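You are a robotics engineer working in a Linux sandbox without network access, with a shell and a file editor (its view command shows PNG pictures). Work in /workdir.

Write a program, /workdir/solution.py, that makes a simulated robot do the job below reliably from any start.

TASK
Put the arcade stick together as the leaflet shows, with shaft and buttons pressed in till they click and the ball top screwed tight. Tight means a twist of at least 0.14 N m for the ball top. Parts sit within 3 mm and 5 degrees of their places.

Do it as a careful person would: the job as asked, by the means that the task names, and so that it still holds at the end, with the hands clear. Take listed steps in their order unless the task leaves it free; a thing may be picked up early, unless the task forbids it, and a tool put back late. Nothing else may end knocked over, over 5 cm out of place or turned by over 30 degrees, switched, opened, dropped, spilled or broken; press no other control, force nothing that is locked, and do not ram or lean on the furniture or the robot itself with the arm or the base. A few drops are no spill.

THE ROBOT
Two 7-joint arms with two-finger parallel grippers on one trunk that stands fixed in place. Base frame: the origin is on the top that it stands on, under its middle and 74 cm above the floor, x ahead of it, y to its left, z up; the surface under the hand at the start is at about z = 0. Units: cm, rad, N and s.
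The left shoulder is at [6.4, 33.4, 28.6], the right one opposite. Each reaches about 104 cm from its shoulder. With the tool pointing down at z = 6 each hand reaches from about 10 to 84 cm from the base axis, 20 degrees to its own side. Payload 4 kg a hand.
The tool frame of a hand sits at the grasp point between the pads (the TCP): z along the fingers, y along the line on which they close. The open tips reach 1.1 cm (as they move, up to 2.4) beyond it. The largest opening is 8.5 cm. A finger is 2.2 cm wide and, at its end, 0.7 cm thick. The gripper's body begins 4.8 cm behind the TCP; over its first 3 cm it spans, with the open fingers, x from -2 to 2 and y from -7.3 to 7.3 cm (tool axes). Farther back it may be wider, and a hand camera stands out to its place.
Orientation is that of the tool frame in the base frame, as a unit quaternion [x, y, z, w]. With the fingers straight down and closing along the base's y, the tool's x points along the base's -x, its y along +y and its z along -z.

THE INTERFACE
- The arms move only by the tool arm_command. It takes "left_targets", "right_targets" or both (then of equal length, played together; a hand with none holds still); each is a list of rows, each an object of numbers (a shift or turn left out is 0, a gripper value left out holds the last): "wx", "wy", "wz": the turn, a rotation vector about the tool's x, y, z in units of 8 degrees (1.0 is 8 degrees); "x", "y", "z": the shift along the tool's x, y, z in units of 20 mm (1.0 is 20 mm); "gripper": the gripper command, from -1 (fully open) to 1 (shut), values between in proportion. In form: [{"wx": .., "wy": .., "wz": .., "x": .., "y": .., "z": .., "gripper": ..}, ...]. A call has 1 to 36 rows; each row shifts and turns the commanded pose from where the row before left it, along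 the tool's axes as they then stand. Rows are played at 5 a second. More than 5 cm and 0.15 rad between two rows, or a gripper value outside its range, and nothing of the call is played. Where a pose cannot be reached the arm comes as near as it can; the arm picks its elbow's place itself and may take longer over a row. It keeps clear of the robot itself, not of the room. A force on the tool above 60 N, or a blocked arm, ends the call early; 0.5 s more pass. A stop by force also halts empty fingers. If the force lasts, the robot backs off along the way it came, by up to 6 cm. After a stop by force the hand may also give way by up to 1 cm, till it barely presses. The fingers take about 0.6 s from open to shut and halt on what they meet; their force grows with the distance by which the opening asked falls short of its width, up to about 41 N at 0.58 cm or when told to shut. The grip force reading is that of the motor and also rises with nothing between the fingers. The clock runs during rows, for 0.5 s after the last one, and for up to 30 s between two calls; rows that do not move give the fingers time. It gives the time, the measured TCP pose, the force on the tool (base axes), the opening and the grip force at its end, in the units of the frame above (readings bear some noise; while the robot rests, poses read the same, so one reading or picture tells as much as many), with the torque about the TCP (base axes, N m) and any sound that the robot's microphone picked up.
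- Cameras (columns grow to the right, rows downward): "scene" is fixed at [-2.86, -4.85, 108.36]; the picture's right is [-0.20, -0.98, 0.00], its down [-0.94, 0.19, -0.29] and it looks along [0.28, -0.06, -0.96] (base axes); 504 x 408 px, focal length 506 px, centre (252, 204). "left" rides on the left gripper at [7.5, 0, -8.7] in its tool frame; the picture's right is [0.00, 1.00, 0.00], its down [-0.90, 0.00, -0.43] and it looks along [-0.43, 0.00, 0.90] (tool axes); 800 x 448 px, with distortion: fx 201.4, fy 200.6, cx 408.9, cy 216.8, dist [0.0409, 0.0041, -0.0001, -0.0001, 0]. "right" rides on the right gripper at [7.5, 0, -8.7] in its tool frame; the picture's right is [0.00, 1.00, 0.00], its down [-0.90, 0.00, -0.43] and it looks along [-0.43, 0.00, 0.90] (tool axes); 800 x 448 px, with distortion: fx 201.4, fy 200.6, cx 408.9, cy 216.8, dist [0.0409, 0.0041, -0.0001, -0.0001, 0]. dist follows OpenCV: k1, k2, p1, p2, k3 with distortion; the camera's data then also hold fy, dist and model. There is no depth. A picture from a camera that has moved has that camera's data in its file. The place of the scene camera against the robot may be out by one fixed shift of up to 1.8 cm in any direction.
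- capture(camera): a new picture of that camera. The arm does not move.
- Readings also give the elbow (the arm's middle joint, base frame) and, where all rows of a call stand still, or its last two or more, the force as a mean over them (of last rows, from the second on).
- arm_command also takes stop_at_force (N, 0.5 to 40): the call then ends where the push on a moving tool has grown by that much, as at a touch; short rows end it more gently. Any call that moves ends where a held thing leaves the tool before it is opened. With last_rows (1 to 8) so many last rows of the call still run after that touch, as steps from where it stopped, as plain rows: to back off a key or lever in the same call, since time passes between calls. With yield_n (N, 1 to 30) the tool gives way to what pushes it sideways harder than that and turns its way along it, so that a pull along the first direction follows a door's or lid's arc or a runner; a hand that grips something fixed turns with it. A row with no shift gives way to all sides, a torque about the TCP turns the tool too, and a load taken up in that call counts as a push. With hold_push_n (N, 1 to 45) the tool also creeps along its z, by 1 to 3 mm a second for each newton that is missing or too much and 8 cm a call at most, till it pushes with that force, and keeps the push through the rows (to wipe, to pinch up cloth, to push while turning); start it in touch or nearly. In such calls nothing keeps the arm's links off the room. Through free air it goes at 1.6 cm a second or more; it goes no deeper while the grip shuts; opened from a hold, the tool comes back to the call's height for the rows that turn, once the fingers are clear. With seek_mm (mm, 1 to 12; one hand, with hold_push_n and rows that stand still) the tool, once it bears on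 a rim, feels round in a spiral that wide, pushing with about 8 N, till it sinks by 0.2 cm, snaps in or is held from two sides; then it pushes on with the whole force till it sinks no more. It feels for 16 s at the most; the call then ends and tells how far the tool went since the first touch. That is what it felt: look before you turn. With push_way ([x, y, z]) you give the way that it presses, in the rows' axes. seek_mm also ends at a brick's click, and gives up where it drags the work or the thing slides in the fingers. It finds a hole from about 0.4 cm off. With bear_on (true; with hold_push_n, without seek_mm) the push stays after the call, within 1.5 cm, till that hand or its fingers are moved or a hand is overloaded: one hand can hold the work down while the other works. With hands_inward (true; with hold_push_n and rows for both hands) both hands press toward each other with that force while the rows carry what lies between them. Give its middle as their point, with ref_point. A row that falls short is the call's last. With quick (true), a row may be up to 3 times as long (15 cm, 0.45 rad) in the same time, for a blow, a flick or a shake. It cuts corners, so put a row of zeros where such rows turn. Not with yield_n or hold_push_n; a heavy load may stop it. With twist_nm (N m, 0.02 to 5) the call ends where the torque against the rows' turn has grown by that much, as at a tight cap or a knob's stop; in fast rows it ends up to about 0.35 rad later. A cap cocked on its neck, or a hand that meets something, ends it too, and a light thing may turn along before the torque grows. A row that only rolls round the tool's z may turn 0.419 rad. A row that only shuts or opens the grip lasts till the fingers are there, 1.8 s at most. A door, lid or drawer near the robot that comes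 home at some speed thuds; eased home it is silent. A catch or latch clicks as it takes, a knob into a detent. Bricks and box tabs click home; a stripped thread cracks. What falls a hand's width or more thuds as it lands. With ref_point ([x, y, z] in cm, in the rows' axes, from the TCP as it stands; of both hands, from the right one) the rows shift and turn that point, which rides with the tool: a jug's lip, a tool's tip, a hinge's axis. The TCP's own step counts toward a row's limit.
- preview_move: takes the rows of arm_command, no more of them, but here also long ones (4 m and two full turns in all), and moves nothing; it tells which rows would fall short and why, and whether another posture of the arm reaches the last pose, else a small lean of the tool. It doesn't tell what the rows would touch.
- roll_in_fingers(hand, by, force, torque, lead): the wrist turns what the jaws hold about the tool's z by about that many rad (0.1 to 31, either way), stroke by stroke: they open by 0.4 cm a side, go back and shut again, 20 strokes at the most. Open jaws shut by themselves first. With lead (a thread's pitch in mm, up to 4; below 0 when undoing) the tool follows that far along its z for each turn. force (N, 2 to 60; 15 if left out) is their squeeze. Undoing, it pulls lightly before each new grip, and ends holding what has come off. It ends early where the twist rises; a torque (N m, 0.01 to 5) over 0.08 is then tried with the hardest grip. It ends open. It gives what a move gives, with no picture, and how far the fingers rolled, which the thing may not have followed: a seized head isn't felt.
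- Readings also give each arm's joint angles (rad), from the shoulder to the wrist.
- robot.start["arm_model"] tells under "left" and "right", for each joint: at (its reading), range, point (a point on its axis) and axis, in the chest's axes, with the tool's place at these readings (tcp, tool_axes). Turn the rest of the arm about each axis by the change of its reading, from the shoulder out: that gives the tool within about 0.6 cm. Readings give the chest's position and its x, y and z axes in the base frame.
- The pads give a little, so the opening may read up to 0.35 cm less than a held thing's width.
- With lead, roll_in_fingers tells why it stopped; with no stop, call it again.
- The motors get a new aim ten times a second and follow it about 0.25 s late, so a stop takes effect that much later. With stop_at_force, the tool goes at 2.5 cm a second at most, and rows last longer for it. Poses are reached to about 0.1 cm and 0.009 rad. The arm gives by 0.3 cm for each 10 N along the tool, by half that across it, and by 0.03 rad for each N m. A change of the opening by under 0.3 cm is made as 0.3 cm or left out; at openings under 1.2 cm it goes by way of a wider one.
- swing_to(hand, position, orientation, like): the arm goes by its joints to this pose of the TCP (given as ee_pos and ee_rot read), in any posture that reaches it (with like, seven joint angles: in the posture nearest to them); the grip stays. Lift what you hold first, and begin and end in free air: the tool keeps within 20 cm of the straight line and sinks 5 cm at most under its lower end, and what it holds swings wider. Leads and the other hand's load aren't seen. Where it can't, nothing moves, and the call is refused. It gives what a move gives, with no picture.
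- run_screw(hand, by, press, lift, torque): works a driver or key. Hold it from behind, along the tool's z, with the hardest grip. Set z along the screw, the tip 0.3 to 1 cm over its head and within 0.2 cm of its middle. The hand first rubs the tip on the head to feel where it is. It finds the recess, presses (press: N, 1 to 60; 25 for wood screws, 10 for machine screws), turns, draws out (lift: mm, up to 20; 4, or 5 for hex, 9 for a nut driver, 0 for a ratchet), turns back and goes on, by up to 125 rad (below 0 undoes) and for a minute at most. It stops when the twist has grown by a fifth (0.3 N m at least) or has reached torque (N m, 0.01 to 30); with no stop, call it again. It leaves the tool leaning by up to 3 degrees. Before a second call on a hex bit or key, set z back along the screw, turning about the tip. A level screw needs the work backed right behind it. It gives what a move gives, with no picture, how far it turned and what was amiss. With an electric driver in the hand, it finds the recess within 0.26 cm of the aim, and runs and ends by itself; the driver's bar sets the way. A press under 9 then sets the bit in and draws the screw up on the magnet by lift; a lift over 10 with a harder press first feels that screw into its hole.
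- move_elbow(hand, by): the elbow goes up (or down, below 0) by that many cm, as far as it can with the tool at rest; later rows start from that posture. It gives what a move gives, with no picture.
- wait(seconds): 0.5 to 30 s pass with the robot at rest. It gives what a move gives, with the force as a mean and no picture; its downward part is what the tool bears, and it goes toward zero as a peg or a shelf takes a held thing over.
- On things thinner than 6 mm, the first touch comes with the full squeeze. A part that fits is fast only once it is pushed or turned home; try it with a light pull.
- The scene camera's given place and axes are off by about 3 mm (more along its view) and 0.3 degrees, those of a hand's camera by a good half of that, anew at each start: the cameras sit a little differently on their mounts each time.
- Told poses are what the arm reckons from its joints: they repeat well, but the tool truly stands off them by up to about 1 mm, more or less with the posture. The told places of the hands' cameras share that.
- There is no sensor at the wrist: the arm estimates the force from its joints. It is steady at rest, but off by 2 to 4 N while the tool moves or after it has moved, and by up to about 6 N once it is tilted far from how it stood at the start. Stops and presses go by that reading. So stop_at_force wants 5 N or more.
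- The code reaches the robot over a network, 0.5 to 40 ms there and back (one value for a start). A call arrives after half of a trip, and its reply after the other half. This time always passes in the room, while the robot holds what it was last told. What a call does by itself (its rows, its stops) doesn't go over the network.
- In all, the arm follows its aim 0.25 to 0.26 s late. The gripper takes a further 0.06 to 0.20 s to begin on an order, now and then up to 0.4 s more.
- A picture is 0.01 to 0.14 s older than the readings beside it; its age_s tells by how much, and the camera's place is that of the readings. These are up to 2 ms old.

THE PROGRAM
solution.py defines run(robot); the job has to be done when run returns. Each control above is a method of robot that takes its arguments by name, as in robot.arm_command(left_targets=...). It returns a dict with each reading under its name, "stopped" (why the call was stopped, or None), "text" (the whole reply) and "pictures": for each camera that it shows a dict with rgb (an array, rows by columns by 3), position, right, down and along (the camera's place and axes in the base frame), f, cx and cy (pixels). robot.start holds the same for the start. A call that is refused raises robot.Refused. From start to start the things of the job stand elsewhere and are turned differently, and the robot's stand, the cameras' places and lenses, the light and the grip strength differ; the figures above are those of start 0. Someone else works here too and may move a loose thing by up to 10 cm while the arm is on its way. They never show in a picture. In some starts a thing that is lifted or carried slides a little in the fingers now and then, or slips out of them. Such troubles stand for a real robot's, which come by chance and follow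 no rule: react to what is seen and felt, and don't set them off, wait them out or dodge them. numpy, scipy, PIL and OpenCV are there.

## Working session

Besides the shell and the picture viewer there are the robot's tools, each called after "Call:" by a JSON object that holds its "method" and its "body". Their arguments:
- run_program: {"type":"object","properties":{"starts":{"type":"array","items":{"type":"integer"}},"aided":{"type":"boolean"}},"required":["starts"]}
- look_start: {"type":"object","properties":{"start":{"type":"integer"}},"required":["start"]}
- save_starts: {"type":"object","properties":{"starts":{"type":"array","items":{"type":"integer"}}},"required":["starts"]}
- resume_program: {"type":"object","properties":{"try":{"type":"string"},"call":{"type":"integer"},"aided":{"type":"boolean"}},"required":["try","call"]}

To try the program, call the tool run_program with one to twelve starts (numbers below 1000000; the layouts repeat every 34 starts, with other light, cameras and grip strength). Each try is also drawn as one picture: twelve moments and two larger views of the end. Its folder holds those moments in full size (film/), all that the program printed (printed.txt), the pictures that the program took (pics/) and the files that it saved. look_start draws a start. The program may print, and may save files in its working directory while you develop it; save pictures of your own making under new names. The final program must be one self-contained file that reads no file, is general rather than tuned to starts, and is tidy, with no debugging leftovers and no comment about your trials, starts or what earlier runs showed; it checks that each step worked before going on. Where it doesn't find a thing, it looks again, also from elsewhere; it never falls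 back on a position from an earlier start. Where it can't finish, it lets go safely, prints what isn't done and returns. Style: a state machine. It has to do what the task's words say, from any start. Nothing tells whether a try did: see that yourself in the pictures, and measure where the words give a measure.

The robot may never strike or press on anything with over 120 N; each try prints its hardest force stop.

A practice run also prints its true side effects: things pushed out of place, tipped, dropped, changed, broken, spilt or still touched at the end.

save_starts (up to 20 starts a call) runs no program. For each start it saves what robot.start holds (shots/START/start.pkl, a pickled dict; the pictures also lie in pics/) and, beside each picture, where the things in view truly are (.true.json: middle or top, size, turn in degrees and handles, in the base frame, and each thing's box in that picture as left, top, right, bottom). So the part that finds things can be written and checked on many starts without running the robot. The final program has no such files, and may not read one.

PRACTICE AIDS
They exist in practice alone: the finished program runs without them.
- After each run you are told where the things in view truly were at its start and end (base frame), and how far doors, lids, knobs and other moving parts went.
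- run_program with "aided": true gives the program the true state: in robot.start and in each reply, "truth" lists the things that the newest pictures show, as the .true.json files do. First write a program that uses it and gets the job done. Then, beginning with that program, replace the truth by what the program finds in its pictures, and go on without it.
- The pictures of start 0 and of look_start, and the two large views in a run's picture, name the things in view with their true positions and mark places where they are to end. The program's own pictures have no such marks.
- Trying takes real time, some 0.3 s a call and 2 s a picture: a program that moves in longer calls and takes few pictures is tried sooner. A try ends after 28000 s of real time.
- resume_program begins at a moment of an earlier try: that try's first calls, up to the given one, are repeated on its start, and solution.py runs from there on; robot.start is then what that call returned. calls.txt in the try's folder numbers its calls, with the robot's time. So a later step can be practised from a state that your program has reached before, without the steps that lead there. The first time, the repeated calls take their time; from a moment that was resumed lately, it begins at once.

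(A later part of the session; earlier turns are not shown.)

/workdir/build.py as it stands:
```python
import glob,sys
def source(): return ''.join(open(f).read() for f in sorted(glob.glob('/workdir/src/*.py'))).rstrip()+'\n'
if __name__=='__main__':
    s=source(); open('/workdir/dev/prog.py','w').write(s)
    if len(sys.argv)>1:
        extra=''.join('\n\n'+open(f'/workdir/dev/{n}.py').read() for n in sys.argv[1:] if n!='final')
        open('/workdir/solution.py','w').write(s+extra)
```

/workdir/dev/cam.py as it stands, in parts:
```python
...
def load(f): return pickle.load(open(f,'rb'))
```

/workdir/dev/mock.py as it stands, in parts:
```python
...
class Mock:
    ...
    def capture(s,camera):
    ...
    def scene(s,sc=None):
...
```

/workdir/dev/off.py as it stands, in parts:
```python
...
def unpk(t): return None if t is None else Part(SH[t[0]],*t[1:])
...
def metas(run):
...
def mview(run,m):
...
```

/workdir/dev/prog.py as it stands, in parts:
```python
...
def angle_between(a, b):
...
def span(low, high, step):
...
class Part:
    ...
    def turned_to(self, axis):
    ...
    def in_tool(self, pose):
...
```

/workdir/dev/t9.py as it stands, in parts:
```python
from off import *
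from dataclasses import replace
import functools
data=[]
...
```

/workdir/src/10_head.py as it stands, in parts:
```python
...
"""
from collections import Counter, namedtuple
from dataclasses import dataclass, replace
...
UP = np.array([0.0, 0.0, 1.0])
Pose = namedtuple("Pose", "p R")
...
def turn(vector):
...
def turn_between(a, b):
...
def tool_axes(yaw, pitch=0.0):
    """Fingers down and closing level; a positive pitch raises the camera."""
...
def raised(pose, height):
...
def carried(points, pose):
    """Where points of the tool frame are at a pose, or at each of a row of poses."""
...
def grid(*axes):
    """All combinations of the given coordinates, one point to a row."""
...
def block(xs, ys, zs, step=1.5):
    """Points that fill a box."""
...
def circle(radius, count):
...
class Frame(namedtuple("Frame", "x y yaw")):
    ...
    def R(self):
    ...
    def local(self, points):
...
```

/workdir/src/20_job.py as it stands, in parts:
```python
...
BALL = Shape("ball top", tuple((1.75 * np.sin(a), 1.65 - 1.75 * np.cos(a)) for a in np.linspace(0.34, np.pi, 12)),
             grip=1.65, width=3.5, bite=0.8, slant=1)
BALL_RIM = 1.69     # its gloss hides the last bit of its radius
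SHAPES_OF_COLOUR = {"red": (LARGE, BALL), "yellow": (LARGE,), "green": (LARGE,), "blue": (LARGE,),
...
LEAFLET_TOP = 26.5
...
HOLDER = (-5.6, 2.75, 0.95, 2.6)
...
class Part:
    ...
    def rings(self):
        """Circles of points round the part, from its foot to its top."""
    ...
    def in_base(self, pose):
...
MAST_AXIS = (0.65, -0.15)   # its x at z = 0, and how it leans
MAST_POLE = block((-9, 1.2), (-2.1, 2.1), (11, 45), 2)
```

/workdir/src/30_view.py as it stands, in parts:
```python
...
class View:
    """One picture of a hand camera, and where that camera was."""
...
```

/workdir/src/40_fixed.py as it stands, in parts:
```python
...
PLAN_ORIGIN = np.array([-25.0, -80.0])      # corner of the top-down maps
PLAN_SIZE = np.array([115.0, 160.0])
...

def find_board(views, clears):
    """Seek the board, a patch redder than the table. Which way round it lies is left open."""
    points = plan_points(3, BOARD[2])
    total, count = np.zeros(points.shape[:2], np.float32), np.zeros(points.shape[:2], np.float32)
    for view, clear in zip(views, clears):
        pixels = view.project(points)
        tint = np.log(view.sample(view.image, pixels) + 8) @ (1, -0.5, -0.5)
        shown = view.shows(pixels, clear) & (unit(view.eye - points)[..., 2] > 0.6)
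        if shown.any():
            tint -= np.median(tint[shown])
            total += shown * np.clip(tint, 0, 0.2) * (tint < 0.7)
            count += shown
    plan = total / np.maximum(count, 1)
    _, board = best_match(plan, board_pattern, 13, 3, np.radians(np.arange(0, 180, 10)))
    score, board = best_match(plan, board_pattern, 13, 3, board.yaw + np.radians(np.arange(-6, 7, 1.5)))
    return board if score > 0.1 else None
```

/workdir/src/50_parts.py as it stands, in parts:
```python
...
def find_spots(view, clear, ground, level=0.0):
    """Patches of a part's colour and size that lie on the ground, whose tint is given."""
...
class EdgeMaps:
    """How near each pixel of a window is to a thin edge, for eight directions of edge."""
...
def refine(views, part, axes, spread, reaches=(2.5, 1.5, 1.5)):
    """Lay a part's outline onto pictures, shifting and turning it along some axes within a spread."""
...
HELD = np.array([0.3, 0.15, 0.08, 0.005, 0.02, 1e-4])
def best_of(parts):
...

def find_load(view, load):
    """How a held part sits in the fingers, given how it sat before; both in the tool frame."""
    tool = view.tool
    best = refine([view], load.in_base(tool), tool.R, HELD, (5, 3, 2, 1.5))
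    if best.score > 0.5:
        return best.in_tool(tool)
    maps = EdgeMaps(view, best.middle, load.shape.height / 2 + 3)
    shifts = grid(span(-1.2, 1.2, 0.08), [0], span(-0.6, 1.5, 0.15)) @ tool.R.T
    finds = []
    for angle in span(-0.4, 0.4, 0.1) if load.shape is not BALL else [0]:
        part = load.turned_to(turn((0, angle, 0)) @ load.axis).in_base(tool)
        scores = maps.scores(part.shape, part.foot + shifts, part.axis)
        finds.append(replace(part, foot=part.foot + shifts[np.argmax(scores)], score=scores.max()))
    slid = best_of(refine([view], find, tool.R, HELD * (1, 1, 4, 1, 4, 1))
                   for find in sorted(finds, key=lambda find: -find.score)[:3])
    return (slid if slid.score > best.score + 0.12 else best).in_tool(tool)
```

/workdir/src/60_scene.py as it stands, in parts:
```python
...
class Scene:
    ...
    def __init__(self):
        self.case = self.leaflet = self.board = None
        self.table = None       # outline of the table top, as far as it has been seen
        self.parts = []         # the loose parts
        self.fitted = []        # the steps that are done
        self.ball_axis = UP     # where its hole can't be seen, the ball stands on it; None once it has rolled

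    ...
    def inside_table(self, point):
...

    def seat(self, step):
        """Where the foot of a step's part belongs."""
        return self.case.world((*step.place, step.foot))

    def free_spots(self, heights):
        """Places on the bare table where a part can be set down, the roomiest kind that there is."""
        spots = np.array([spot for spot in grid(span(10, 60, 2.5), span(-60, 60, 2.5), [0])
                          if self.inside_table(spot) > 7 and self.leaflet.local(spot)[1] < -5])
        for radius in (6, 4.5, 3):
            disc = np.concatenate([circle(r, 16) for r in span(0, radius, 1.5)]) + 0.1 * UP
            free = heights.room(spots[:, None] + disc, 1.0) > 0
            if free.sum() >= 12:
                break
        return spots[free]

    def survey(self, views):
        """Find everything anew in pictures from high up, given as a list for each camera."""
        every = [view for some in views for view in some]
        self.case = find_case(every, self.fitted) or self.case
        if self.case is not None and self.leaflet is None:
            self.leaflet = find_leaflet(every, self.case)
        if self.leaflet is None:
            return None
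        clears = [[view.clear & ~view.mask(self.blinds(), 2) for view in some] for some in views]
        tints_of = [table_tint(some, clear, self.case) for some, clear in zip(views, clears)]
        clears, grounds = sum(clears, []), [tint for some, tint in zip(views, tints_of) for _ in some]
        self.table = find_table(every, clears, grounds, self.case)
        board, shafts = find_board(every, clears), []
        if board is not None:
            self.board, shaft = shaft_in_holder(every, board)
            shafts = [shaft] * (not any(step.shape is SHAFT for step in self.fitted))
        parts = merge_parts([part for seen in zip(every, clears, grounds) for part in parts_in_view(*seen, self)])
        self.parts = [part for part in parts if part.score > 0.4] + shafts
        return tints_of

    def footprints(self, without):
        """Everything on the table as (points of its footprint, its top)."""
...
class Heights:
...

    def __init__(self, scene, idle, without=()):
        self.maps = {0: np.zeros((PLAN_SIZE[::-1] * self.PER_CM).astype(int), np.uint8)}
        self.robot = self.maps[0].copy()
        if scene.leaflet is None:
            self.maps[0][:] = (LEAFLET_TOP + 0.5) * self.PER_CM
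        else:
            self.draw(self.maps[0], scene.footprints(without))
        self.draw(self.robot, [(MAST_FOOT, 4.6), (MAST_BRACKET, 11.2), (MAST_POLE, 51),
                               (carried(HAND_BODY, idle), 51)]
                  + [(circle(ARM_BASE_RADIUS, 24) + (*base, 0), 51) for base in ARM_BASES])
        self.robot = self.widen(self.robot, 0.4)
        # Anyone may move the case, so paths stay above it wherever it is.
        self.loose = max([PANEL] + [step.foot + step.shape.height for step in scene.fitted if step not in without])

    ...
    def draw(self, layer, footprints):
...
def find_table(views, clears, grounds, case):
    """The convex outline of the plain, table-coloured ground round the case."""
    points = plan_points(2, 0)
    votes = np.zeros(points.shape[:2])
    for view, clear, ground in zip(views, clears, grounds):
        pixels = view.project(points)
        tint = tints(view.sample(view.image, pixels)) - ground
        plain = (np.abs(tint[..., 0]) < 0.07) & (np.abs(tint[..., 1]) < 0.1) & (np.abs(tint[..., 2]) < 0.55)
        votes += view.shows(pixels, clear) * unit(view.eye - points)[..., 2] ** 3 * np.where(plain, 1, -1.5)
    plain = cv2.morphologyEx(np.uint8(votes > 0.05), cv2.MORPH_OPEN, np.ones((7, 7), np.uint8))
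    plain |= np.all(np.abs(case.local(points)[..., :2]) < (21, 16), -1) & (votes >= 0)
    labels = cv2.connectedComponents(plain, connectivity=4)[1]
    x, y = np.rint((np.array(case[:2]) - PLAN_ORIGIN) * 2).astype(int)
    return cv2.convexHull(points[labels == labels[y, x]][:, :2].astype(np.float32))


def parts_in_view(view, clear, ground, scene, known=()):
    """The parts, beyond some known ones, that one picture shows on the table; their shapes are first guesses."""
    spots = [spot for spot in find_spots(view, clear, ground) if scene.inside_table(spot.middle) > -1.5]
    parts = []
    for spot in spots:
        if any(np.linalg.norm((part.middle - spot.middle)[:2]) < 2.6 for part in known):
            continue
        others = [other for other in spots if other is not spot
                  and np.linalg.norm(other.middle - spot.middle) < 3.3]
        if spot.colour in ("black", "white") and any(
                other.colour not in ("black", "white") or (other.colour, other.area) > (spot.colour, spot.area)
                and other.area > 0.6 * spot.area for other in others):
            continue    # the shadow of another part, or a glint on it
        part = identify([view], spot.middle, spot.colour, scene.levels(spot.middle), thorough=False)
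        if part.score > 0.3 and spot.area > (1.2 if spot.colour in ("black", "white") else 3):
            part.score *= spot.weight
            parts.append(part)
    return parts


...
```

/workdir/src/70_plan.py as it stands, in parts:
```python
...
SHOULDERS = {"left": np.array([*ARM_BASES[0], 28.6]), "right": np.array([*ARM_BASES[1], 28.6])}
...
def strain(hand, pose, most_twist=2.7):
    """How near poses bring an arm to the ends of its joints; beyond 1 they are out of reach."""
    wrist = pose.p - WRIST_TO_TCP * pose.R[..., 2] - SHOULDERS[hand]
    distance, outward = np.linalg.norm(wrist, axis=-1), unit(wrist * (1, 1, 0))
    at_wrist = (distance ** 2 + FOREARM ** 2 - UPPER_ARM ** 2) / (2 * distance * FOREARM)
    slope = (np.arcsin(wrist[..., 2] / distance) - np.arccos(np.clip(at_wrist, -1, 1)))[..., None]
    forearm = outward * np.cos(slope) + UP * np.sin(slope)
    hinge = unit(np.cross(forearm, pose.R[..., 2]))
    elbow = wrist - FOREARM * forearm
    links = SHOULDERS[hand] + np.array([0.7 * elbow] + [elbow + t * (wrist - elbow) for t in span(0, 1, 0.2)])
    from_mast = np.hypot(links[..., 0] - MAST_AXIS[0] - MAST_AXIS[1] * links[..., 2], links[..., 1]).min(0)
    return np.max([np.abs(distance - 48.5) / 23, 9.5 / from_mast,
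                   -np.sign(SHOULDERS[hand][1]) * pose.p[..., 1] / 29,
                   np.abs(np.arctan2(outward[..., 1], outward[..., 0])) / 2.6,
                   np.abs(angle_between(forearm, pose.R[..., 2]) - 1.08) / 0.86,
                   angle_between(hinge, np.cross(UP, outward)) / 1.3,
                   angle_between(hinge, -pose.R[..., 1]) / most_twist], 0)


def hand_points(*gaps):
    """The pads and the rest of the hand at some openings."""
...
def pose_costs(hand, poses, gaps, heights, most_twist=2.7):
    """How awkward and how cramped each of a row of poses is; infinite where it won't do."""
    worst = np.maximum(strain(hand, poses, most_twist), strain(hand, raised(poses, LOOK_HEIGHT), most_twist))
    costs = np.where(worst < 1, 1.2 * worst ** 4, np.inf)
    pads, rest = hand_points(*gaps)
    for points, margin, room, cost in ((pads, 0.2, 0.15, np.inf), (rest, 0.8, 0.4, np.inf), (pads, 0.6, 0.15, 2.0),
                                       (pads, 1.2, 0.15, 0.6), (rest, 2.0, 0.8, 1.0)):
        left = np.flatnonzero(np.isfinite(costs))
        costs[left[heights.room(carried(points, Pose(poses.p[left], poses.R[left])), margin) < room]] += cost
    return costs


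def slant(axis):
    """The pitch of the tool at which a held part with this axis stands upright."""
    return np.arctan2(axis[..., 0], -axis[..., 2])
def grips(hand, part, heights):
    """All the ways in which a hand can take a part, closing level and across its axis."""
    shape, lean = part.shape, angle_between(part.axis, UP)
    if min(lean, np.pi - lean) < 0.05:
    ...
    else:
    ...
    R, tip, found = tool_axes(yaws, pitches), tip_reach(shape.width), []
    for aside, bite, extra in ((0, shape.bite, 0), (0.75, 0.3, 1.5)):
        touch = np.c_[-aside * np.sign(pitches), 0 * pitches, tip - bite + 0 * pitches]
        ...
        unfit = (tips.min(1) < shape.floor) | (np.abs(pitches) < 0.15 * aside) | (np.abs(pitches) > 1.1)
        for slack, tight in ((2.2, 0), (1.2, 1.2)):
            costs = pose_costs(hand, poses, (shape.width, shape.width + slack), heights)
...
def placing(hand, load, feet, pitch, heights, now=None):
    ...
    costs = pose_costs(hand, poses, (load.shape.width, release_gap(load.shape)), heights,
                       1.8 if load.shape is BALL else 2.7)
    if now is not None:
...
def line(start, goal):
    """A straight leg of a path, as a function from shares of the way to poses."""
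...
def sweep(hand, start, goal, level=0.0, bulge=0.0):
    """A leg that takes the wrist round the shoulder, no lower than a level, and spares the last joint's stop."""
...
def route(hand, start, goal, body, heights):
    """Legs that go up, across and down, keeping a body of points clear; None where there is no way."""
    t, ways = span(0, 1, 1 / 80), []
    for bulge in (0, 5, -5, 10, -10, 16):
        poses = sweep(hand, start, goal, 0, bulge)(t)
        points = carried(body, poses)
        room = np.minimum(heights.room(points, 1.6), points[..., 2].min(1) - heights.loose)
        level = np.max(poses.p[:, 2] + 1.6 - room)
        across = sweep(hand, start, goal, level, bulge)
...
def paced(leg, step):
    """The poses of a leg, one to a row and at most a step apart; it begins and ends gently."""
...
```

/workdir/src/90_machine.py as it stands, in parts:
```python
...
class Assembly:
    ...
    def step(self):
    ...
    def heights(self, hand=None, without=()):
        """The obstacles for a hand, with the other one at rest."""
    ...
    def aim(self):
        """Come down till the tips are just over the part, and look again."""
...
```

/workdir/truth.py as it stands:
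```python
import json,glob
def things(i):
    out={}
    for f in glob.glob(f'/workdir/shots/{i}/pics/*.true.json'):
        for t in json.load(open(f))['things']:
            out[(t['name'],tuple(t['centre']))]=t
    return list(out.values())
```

```bash
cd /workdir; cp -r src src_019; python - <<'E'
import re
def sub(f,a,b,n=1):
    s=open(f).read(); assert s.count(a)>=1,(f,a); open(f,'w').write(s.replace(a,b) if n==0 else s.replace(a,b,n))
H,J,V,F,PA,S,PL,AR,M=['src/'+n for n in '10_head.py 20_job.py 30_view.py 40_fixed.py 50_parts.py 60_scene.py 70_plan.py 80_arm.py 90_machine.py'.split()]
sub(H,'from collections import','import re\nfrom collections import')
sub(J,'BALL_RIM = 1.69 ','BALL_RIM = 1.71 ')
sub(J,'''MAST_POLE = block((-9, 1.2), (-2.1, 2.1), (11, 45), 2)
''','''MAST_POLE = block((-9, 1.2), (-2.1, 2.1), (11, 45), 2)
FURNITURE = 25.0            # how high things beside the table are taken to stand
''')
# board on the table only
sub(F,'def find_board(views, clears):','def find_board(views, clears, table):')
sub(F,'''    plan = total / np.maximum(count, 1)
    _, board''','''    on_table = cv2.fillConvexPoly(np.zeros(total.shape, np.uint8), np.int32((table - PLAN_ORIGIN) * 3), 1)
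    plan = total / np.maximum(count, 1) * cv2.erode(on_table, np.ones((13, 13), np.uint8))
    _, board''')
sub(S,'find_board(every, clears), []','find_board(every, clears, self.table), []')
sub(S,'"""The convex outline of the plain, table-coloured ground round the case."""','"""The corners of the plain, table-coloured rectangle round the case."""')
sub(S,'return cv2.convexHull(points[labels == labels[y, x]][:, :2].astype(np.float32))','return cv2.boxPoints(cv2.minAreaRect(points[labels == labels[y, x]][:, :2].astype(np.float32)))')
sub(S,'# outline of the table top, as far as it has been seen','# corners of the table top')
sub(S,'''    def seat(self, step):''','''    def is_holder(self, point):
        return self.board is not None and np.hypot(*(self.board.local(point)[:2] - HOLDER[:2])) < 1.6

    def seat(self, step):''')
sub(S,'''    spots = [spot for spot in find_spots(view, clear, ground) if scene.inside_table(spot.middle) > -1.5]
''','''    spots = [spot for spot in find_spots(view, clear, ground)
             if scene.inside_table(spot.middle) > -1.5 and not scene.is_holder(spot.middle)]
''')
sub(S,'if self.inside_table(spot) > 7 and','if self.inside_table(spot) > 12 and')
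sub(S,'''    def __init__(self, scene, idle, without=()):
        self.maps = {0: np.zeros((PLAN_SIZE[::-1] * self.PER_CM).astype(int), np.uint8)}
        self.robot = self.maps[0].copy()
        if scene.leaflet is None:
            self.maps[0][:] = (LEAFLET_TOP + 0.5) * self.PER_CM
        else:
            self.draw(self.maps[0], scene.footprints(without))
''','''    def __init__(self, scene, idle, without=(), shunned=()):
        self.shunned = shunned      # poses on the way to which the hand has been blocked
        self.robot = np.zeros((PLAN_SIZE[::-1] * self.PER_CM).astype(int), np.uint8)
        self.maps = {0: self.robot + int(FURNITURE * self.PER_CM)}
        if scene.table is None:
            self.maps[0][:] = (LEAFLET_TOP + 0.5) * self.PER_CM
        else:
            top = np.concatenate([scene.table + step[:2] for step in circle(3, 8)])
            self.draw(self.maps[0], [(top, 0), *scene.footprints(without)])
''')
# planning
sub(PL,'''    return np.max([np.abs(distance - 48.5) / 23, 9.5 / from_mast,
''','''    from_other = np.linalg.norm((pose.p - SHOULDERS[hand] * (1, -1, 1))[..., :2], axis=-1)
    return np.max([np.abs(distance - 48.5) / 23, 9.5 / from_mast, 13.5 / from_other,
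''')
sub(PL,'''margin) < room]] += cost
    return costs
''','''margin) < room]] += cost
    for pose in heights.shunned:
        alike = np.einsum("nij,ij->n", poses.R, pose.R) > 1 + 2 * np.cos(0.5)
        costs += (np.linalg.norm((poses.p - pose.p)[:, :2], axis=1) < 8) * (2 + 30 * alike)
    return costs
''')
sub(PL,'for aside, bite, extra in ((0, shape.bite, 0), (0.75, 0.3, 1.5)):','for aside, bite, extra in ((0, shape.bite, 0), (0, 0.35, 1.0), (0.75, 0.3, 1.5)):')
sub(PL,'for slack, tight in ((2.2, 0), (1.2, 1.2)):','for slack, tight in ((2.2, 0), (1.2, 1.2), (0.7, 3)):')
sub(PL,'1.8 if load.shape is BALL else 2.7','1.5 if load.shape is BALL else 2.7')
sub(PL,'''    for bulge in (0, 5, -5, 10, -10, 16):
        poses = sweep(hand, start, goal, 0, bulge)(t)
        points = carried(body, poses)
        room = np.minimum(heights.room(points, 1.6), points[..., 2].min(1) - heights.loose)
''','''    for margin, bulge in grid((1.6, 0.8, 0), (0, 5, -5, 10, -10, 16)):
        if ways and bulge == 0:
            break
        poses = sweep(hand, start, goal, 0, bulge)(t)
        points = carried(body, poses)
        room = np.minimum(heights.room(points, margin), points[..., 2].min(1) - heights.loose)
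''')
E
cat > src/80_arm.py <<'E'
# ------------------------------------------------------------ driving an arm

ROW_KEYS = ("x", "y", "z", "wx", "wy", "wz")
GIVE = 0.06     # how far an arm gives for each newton
HOME_JOINTS = [-0.2, 0.3, 0.0, 1.45, 0.0, 1.45, 1.8]
HOME_HEIGHT = 34.0


class Dropped(Exception):
    """The held part has left the fingers."""


class Blocked(Exception):
    """A move has met something, or falls short."""


class Stuck(Exception):
    """The job can't be taken any further."""


def rows_through(poses):
    """The rows that lead from the first of some poses through the others."""
    changes = [np.r_[(b.p - a.p) @ a.R / 2, Rotation.from_matrix(a.R.T @ b.R).as_rotvec() / np.radians(8)]
               for a, b in zip(poses, poses[1:])]
    return [dict(zip(ROW_KEYS, change.tolist())) for change in changes or [np.zeros(6)]]


class Link:
    """The robot, with its newest readings and the clicks it has heard."""

    def __init__(self, robot):
        self.robot, self.readings, self.clicks = robot, robot.start, 0

    def call(self, control, **arguments):
        self.readings = getattr(self.robot, control)(**arguments)
        self.clicks += any(sound in str(self.readings.get("heard")) for sound in ("snap", "click"))
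        return self.readings

    def play(self, rows, **options):
        """Play rows, given for each hand that is to move. Tells whether they ran to their end."""
        count = max(map(len, rows.values()))
        rows = {hand: some + [{"x": 0.0}] * (count - len(some)) for hand, some in rows.items()}
        for first in range(0, count, 36):
            targets = {f"{hand}_targets": some[first:first + 36] for hand, some in rows.items()}
            if self.call("arm_command", **targets, **options)["stopped"]:
                return False
        return True


class Arm:
    """One arm with its gripper and its camera."""

    def __init__(self, link, hand):
        self.link, self.hand = link, hand
        self.side = 1 if hand == "left" else -1
        self.home = Pose(np.array([47.0, 42.0 * self.side, HOME_HEIGHT]), tool_axes(self.side * np.pi / 2))
        self.aim = self.pose        # the commanded pose, from which rows are reckoned
        self.goal = self.aim        # where it last set out for
        self.shunned = []           # goals that it didn't get to, within the present step
        self.mount = np.zeros(6)    # how the camera sits off its told place
        self.calibrated = False
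        self.ground = None          # the table's tint in this camera
        self.load = None            # the held part, in the tool frame

    def read(self, name):
        return self.link.readings[f"{self.hand}_{name}"]

    @property
    def pose(self):
        return Pose(np.array(self.read("ee_pos"), float), Rotation.from_quat(self.read("ee_rot")).as_matrix())

    @property
    def gap(self):
        return max(float(self.read("finger_gap")), 0.0)

    def swivelled(self, most):
        return abs(self.read("joint angles")[2]) > most

    def look(self):
        picture = self.link.robot.capture(camera=self.hand)["pictures"][self.hand]
        return View(picture, self.pose, self.gap, self.mount)

    def rows(self, legs, step):
        """The rows that lead along some legs. The aim moves on to their end."""
        poses = [self.aim] + [pose for leg in legs for pose in paced(leg, step)]
        self.aim = poses[-1]
        return rows_through(poses)

    def in_reach(self, legs):
        """Ask the robot whether the arm would get to the end of some legs, clear of the robot itself."""
        poses = [self.aim] + [pose for leg in legs for pose in paced(leg, 4.5)]
        rows = rows_through([poses[k] for k in np.unique(np.linspace(0, len(poses) - 1, 37).round().astype(int))])
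        reply = self.link.robot.preview_move(**{f"{self.hand}_targets": rows})
        which, _, why = reply.get(f"{self.hand} hand would fall short", "").partition("(")
        return "would meet" not in why and str(len(rows)) not in re.findall(r"\d+", which)

    def reckon(self):
        """Believe the readings where they differ from the aim by more than the arm's own scatter."""
        pose = self.pose
        self.aim = Pose(np.where(np.abs(pose.p - self.aim.p) > 0.13, pose.p, self.aim.p),
                        pose.R if turn_between(pose, self.aim) > 0.011 else self.aim.R)

    def play(self, rows, gap=None, **options):
        """Play rows, opening or shutting to a gap on the way. Tells whether they ran to their end."""
        if gap is not None:
            rows[min(2, len(rows) - 1)]["gripper"] = float(np.clip(1 - gap / 4.25, -1, 1))
        ended = self.link.play({self.hand: rows}, **options)
        self.reckon()
        if self.load is not None and (self.gap < 0.45 * self.load.shape.width
                                      or "left the tool" in str(self.link.readings["stopped"])):
            raise Dropped
        return ended

    def follow(self, rows, goal, gap=None):
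        """Play rows through free air."""
        self.goal = goal
        if (not self.play(rows, gap) or np.linalg.norm(self.pose.p - goal.p) > 1.5
                or np.linalg.norm(self.read("contact_force")) > 16):
            raise Blocked

    def move(self, goal, step=2.5, gap=None):
        self.follow(self.rows([line(self.aim, goal)], step), goal, gap)

    def travel(self, goal, heights, gap=None, then=None):
        """Go to a pose over everything on the table, if it and the pose that is to follow are in reach."""
        self.goal = goal
        body = [*hand_points(self.gap, self.gap if gap is None else gap), *(self.load.rings() if self.load else ())]
        legs = route(self.hand, self.aim, goal, np.concatenate(body), heights)
        if legs is None or not self.in_reach(legs + [line(goal, then or goal)]):
            raise Blocked
        self.follow(self.rows(legs[:-1], 4.5) + self.rows(legs[-1:], 3.0), goal, gap)
        if self.load is None and self.swivelled(0.7):
            self.link.call("move_elbow", hand=self.hand, by=15)
            self.reckon()

    def settle(self, goal, tolerance):
        """Nudge the aim till the readings lie within a tolerance of a pose, sideways."""
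        for _ in range(3):
            error = (goal.p - self.pose.p) * (1, 1, 0)
            if np.abs(error).max() < tolerance:
                break
            self.aim = Pose(goal.p - 0.8 * error + (self.aim.p - goal.p) * UP, self.aim.R)
            self.move(Pose(self.aim.p + 0.8 * error, self.aim.R), 0.5)

    def feel_to(self, z, force, step=0.5):
        """Go straight down or up to a height, but stop at a touch. Tells whether it got there untouched."""
        return self.play(self.rows([line(self.aim, raised(self.aim, z - self.aim.p[2]))], step), stop_at_force=force)

    def push(self, force, roll=0.0, **options):
        """Press straight down with a force, maybe rolling the tool. The aim stays as much deeper as the arm gives."""
        way = (-UP @ self.aim.R).tolist()
        rows = self.rows([], 1) * 3 + self.rows([line(self.aim, Pose(self.aim.p, self.aim.R @ turn((0, 0, roll))))], 1)
        self.play(rows, hold_push_n=force, push_way=way, **options)
        self.aim = raised(self.aim, -GIVE * max(self.read("contact_force")[2], 0))

    def set_gap(self, gap):
        self.play(self.rows([], 1), gap)

    def swing_home(self):
        """Rise over everything and go to the resting pose by the joints, which also untangles the elbow."""
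        if self.aim.p[2] < HOME_HEIGHT - 1:
            self.play(self.rows([line(self.aim, raised(self.aim, HOME_HEIGHT - self.aim.p[2]))], 3.0))
        try:
            self.link.call("swing_to", hand=self.hand, position=self.home.p.tolist(),
                           orientation=Rotation.from_matrix(self.home.R).as_quat().tolist(), like=HOME_JOINTS)
        except self.link.robot.Refused:
            return
        self.aim = self.home
        self.reckon()


E
cd dev; cat > t18.py <<'E'
from off import *
import collections
res=collections.defaultdict(list)
for run in sorted(r.split('/')[-1] for r in glob.glob('/workdir/runs/01[79]_*')):
    seen=set()
    for m in metas(run):
        if m['state']=='ALIGN' and m['fitted'] not in seen and m['fitted'] in (0,1,4,10,11,12,13):
            seen.add(m['fitted']); v=mview(run,m); load=unpk(m['load'])
            res[load.shape.name+str(m['fitted'])].append(refine([v],load.in_base(v.tool),v.tool.R,HELD,(5,3,2,1.5)).score)
for k,s in res.items(): print(k,np.sort(s))
E
python t18.py
```

```text
small button0 [0.56 0.62 0.64 0.64 0.66 0.69 0.7  0.71 0.72 0.72 0.74 0.76 0.77 0.78]
small button1 [0.65 0.65 0.72 0.73 0.73 0.74 0.76 0.78 0.78 0.79 0.8  0.82 0.82 0.82]
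large button4 [0.53 0.57 0.64 0.68 0.68 0.68 0.71 0.72 0.72 0.72 0.76 0.77 0.78]
shaft10 [0.49 0.57 0.61 0.63 0.68 0.69 0.72 0.77 0.78 0.78]
sleeve11 [0.45 0.46 0.5  0.52 0.53 0.54 0.58 0.59 0.6  0.9 ]
dust collar12 [0.77 0.77 0.78 0.79 0.8  0.8  0.81 0.82 0.83 0.84]
ball top13 [0.69 0.72 0.73 0.73 0.74 0.75 0.76 0.76 0.82]
```

```bash
cd /workdir; python - <<'E'
s=open('src/50_parts.py').read()
s=s[:s.index('def find_load')]+'''def find_load(view, load):
    """How a held part sits in the fingers, given how it sat before; both in the tool frame."""
    tool, shape = view.tool, load.shape
    before = load.in_base(tool)
    kept = refine([view], before, tool.R, HELD * (1, 1, 0.02 if shape is BALL else 1, 1, 1, 1), (5, 3, 2, 1.5))
    maps = EdgeMaps(view, before.middle, shape.height / 2 + 3)
    shifts = grid(span(-0.8, 0.8, 0.08), [0], span(-0.4, 1.0, 0.1)) @ tool.R.T
    finds = []
    for angle in span(-0.42, 0.42, 0.07) if shape is not BALL else [0]:
        part = load.turned_to(turn((0, angle, 0)) @ load.axis).in_base(tool)
        scores = maps.scores(shape, part.foot + shifts, part.axis) - 0.08 * np.linalg.norm(shifts, axis=1)
        finds.append(replace(part, foot=part.foot + shifts[np.argmax(scores)], score=scores.max() - 0.15 * abs(angle)))
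    slid = [refine([view], find, tool.R, HELD * (1, 1, 2, 1, 2, 1))
            for find in sorted(finds, key=lambda find: -find.score)[:3]]
    for part in slid:   # a slide has to explain the picture the better, the farther it goes
        part.score -= (0.1 + 0.15 * np.linalg.norm(part.pivot - before.pivot)
                       + 0.3 * angle_between(part.axis, before.axis))
    return best_of([kept] + slid).in_tool(tool)


'''
open('src/50_parts.py','w').write(s)
E
cd dev; cat > t18.py <<'E'
from off import *
import collections
res=collections.defaultdict(list)
SL=[(0,0,0),(0,.2,0),(0,.4,0),(.3,0,0),(0,0,5),(0,0,-5),(0,0,-12),(0,.3,12)]
for run in sorted(r.split('/')[-1] for r in glob.glob('/workdir/runs/01[79]_*')):
    seen=set()
    for m in metas(run):
        if m['state']=='ALIGN' and m['fitted'] not in seen and m['fitted'] in (0,1,4,10,11,12,13):
            seen.add(m['fitted']); v=mview(run,m); load=unpk(m['load'])
            true=refine([v],load.in_base(v.tool),v.tool.R,HELD*(1,1,.02,1,.1,1),(5,3,2,1.5)).in_tool(v.tool)
            for k,(dx,dz,a) in enumerate(SL):
                p=replace(load,foot=load.foot-(dx,0,dz)); p=p.turned_to(turn((0,-np.radians(a),0))@p.axis)
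                q=find_load(v,p); res[load.shape.name[:6]+str(m['fitted']),k].append((*np.abs(q.foot-true.foot)[[0,2]],np.degrees(angle_between(q.axis,true.axis))*(load.shape is not BALL)))
for n in dict.fromkeys(k[0] for k in res):
    print(n.ljust(9),' | '.join('%.2f %.2f %2.0f'%tuple((np.max if k==0 else lambda a,axis:np.percentile(a,75,axis=axis))(res[n,k],axis=0)) for k in range(len(SL))))
E
time python t18.py
```

```text
small 0   0.05 0.06  1 | 0.10 0.17  0 | 0.17 0.32  1 | 0.05 0.06  1 | 0.08 0.08  5 | 0.09 0.05  4 | 0.19 0.12 11 | 0.10 0.28 11
small 1   0.10 0.09  1 | 0.11 0.16  0 | 0.18 0.30  1 | 0.05 0.07  1 | 0.14 0.08  5 | 0.08 0.04  5 | 0.17 0.09 11 | 0.16 0.16 12
large 4   0.05 0.06  1 | 0.11 0.17  0 | 0.18 0.30  0 | 0.04 0.06  1 | 0.09 0.06  5 | 0.11 0.06  5 | 0.22 0.09 12 | 0.41 0.27 11
shaft10   0.85 0.04  8 | 0.07 0.17  1 | 0.14 0.39  1 | 0.17 0.04  1 | 0.34 0.07  5 | 0.44 0.06  4 | 1.18 0.12 11 | 0.44 0.28 11
sleeve11  0.03 0.03  1 | 0.09 0.17  1 | 0.19 0.36  1 | 0.03 0.03  0 | 0.08 0.16  1 | 0.08 0.18  3 | 0.23 0.30  5 | 0.11 0.28  3
dust c12  0.04 0.06  1 | 0.13 0.20  0 | 0.22 0.35  1 | 0.02 0.04  1 | 0.03 0.04  4 | 0.11 0.17  2 | 0.10 0.11  1 | 0.12 0.21  0
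ball t13  0.12 0.18  0 | 0.16 0.20  0 | 0.08 0.10  0 | 0.00 0.00  0 | 0.14 0.01  0 | 0.14 0.01  0 | 0.34 0.04  0 | 0.30 0.16  0
real	0m43.509s
user	0m43.630s
sys	0m0.072s
```

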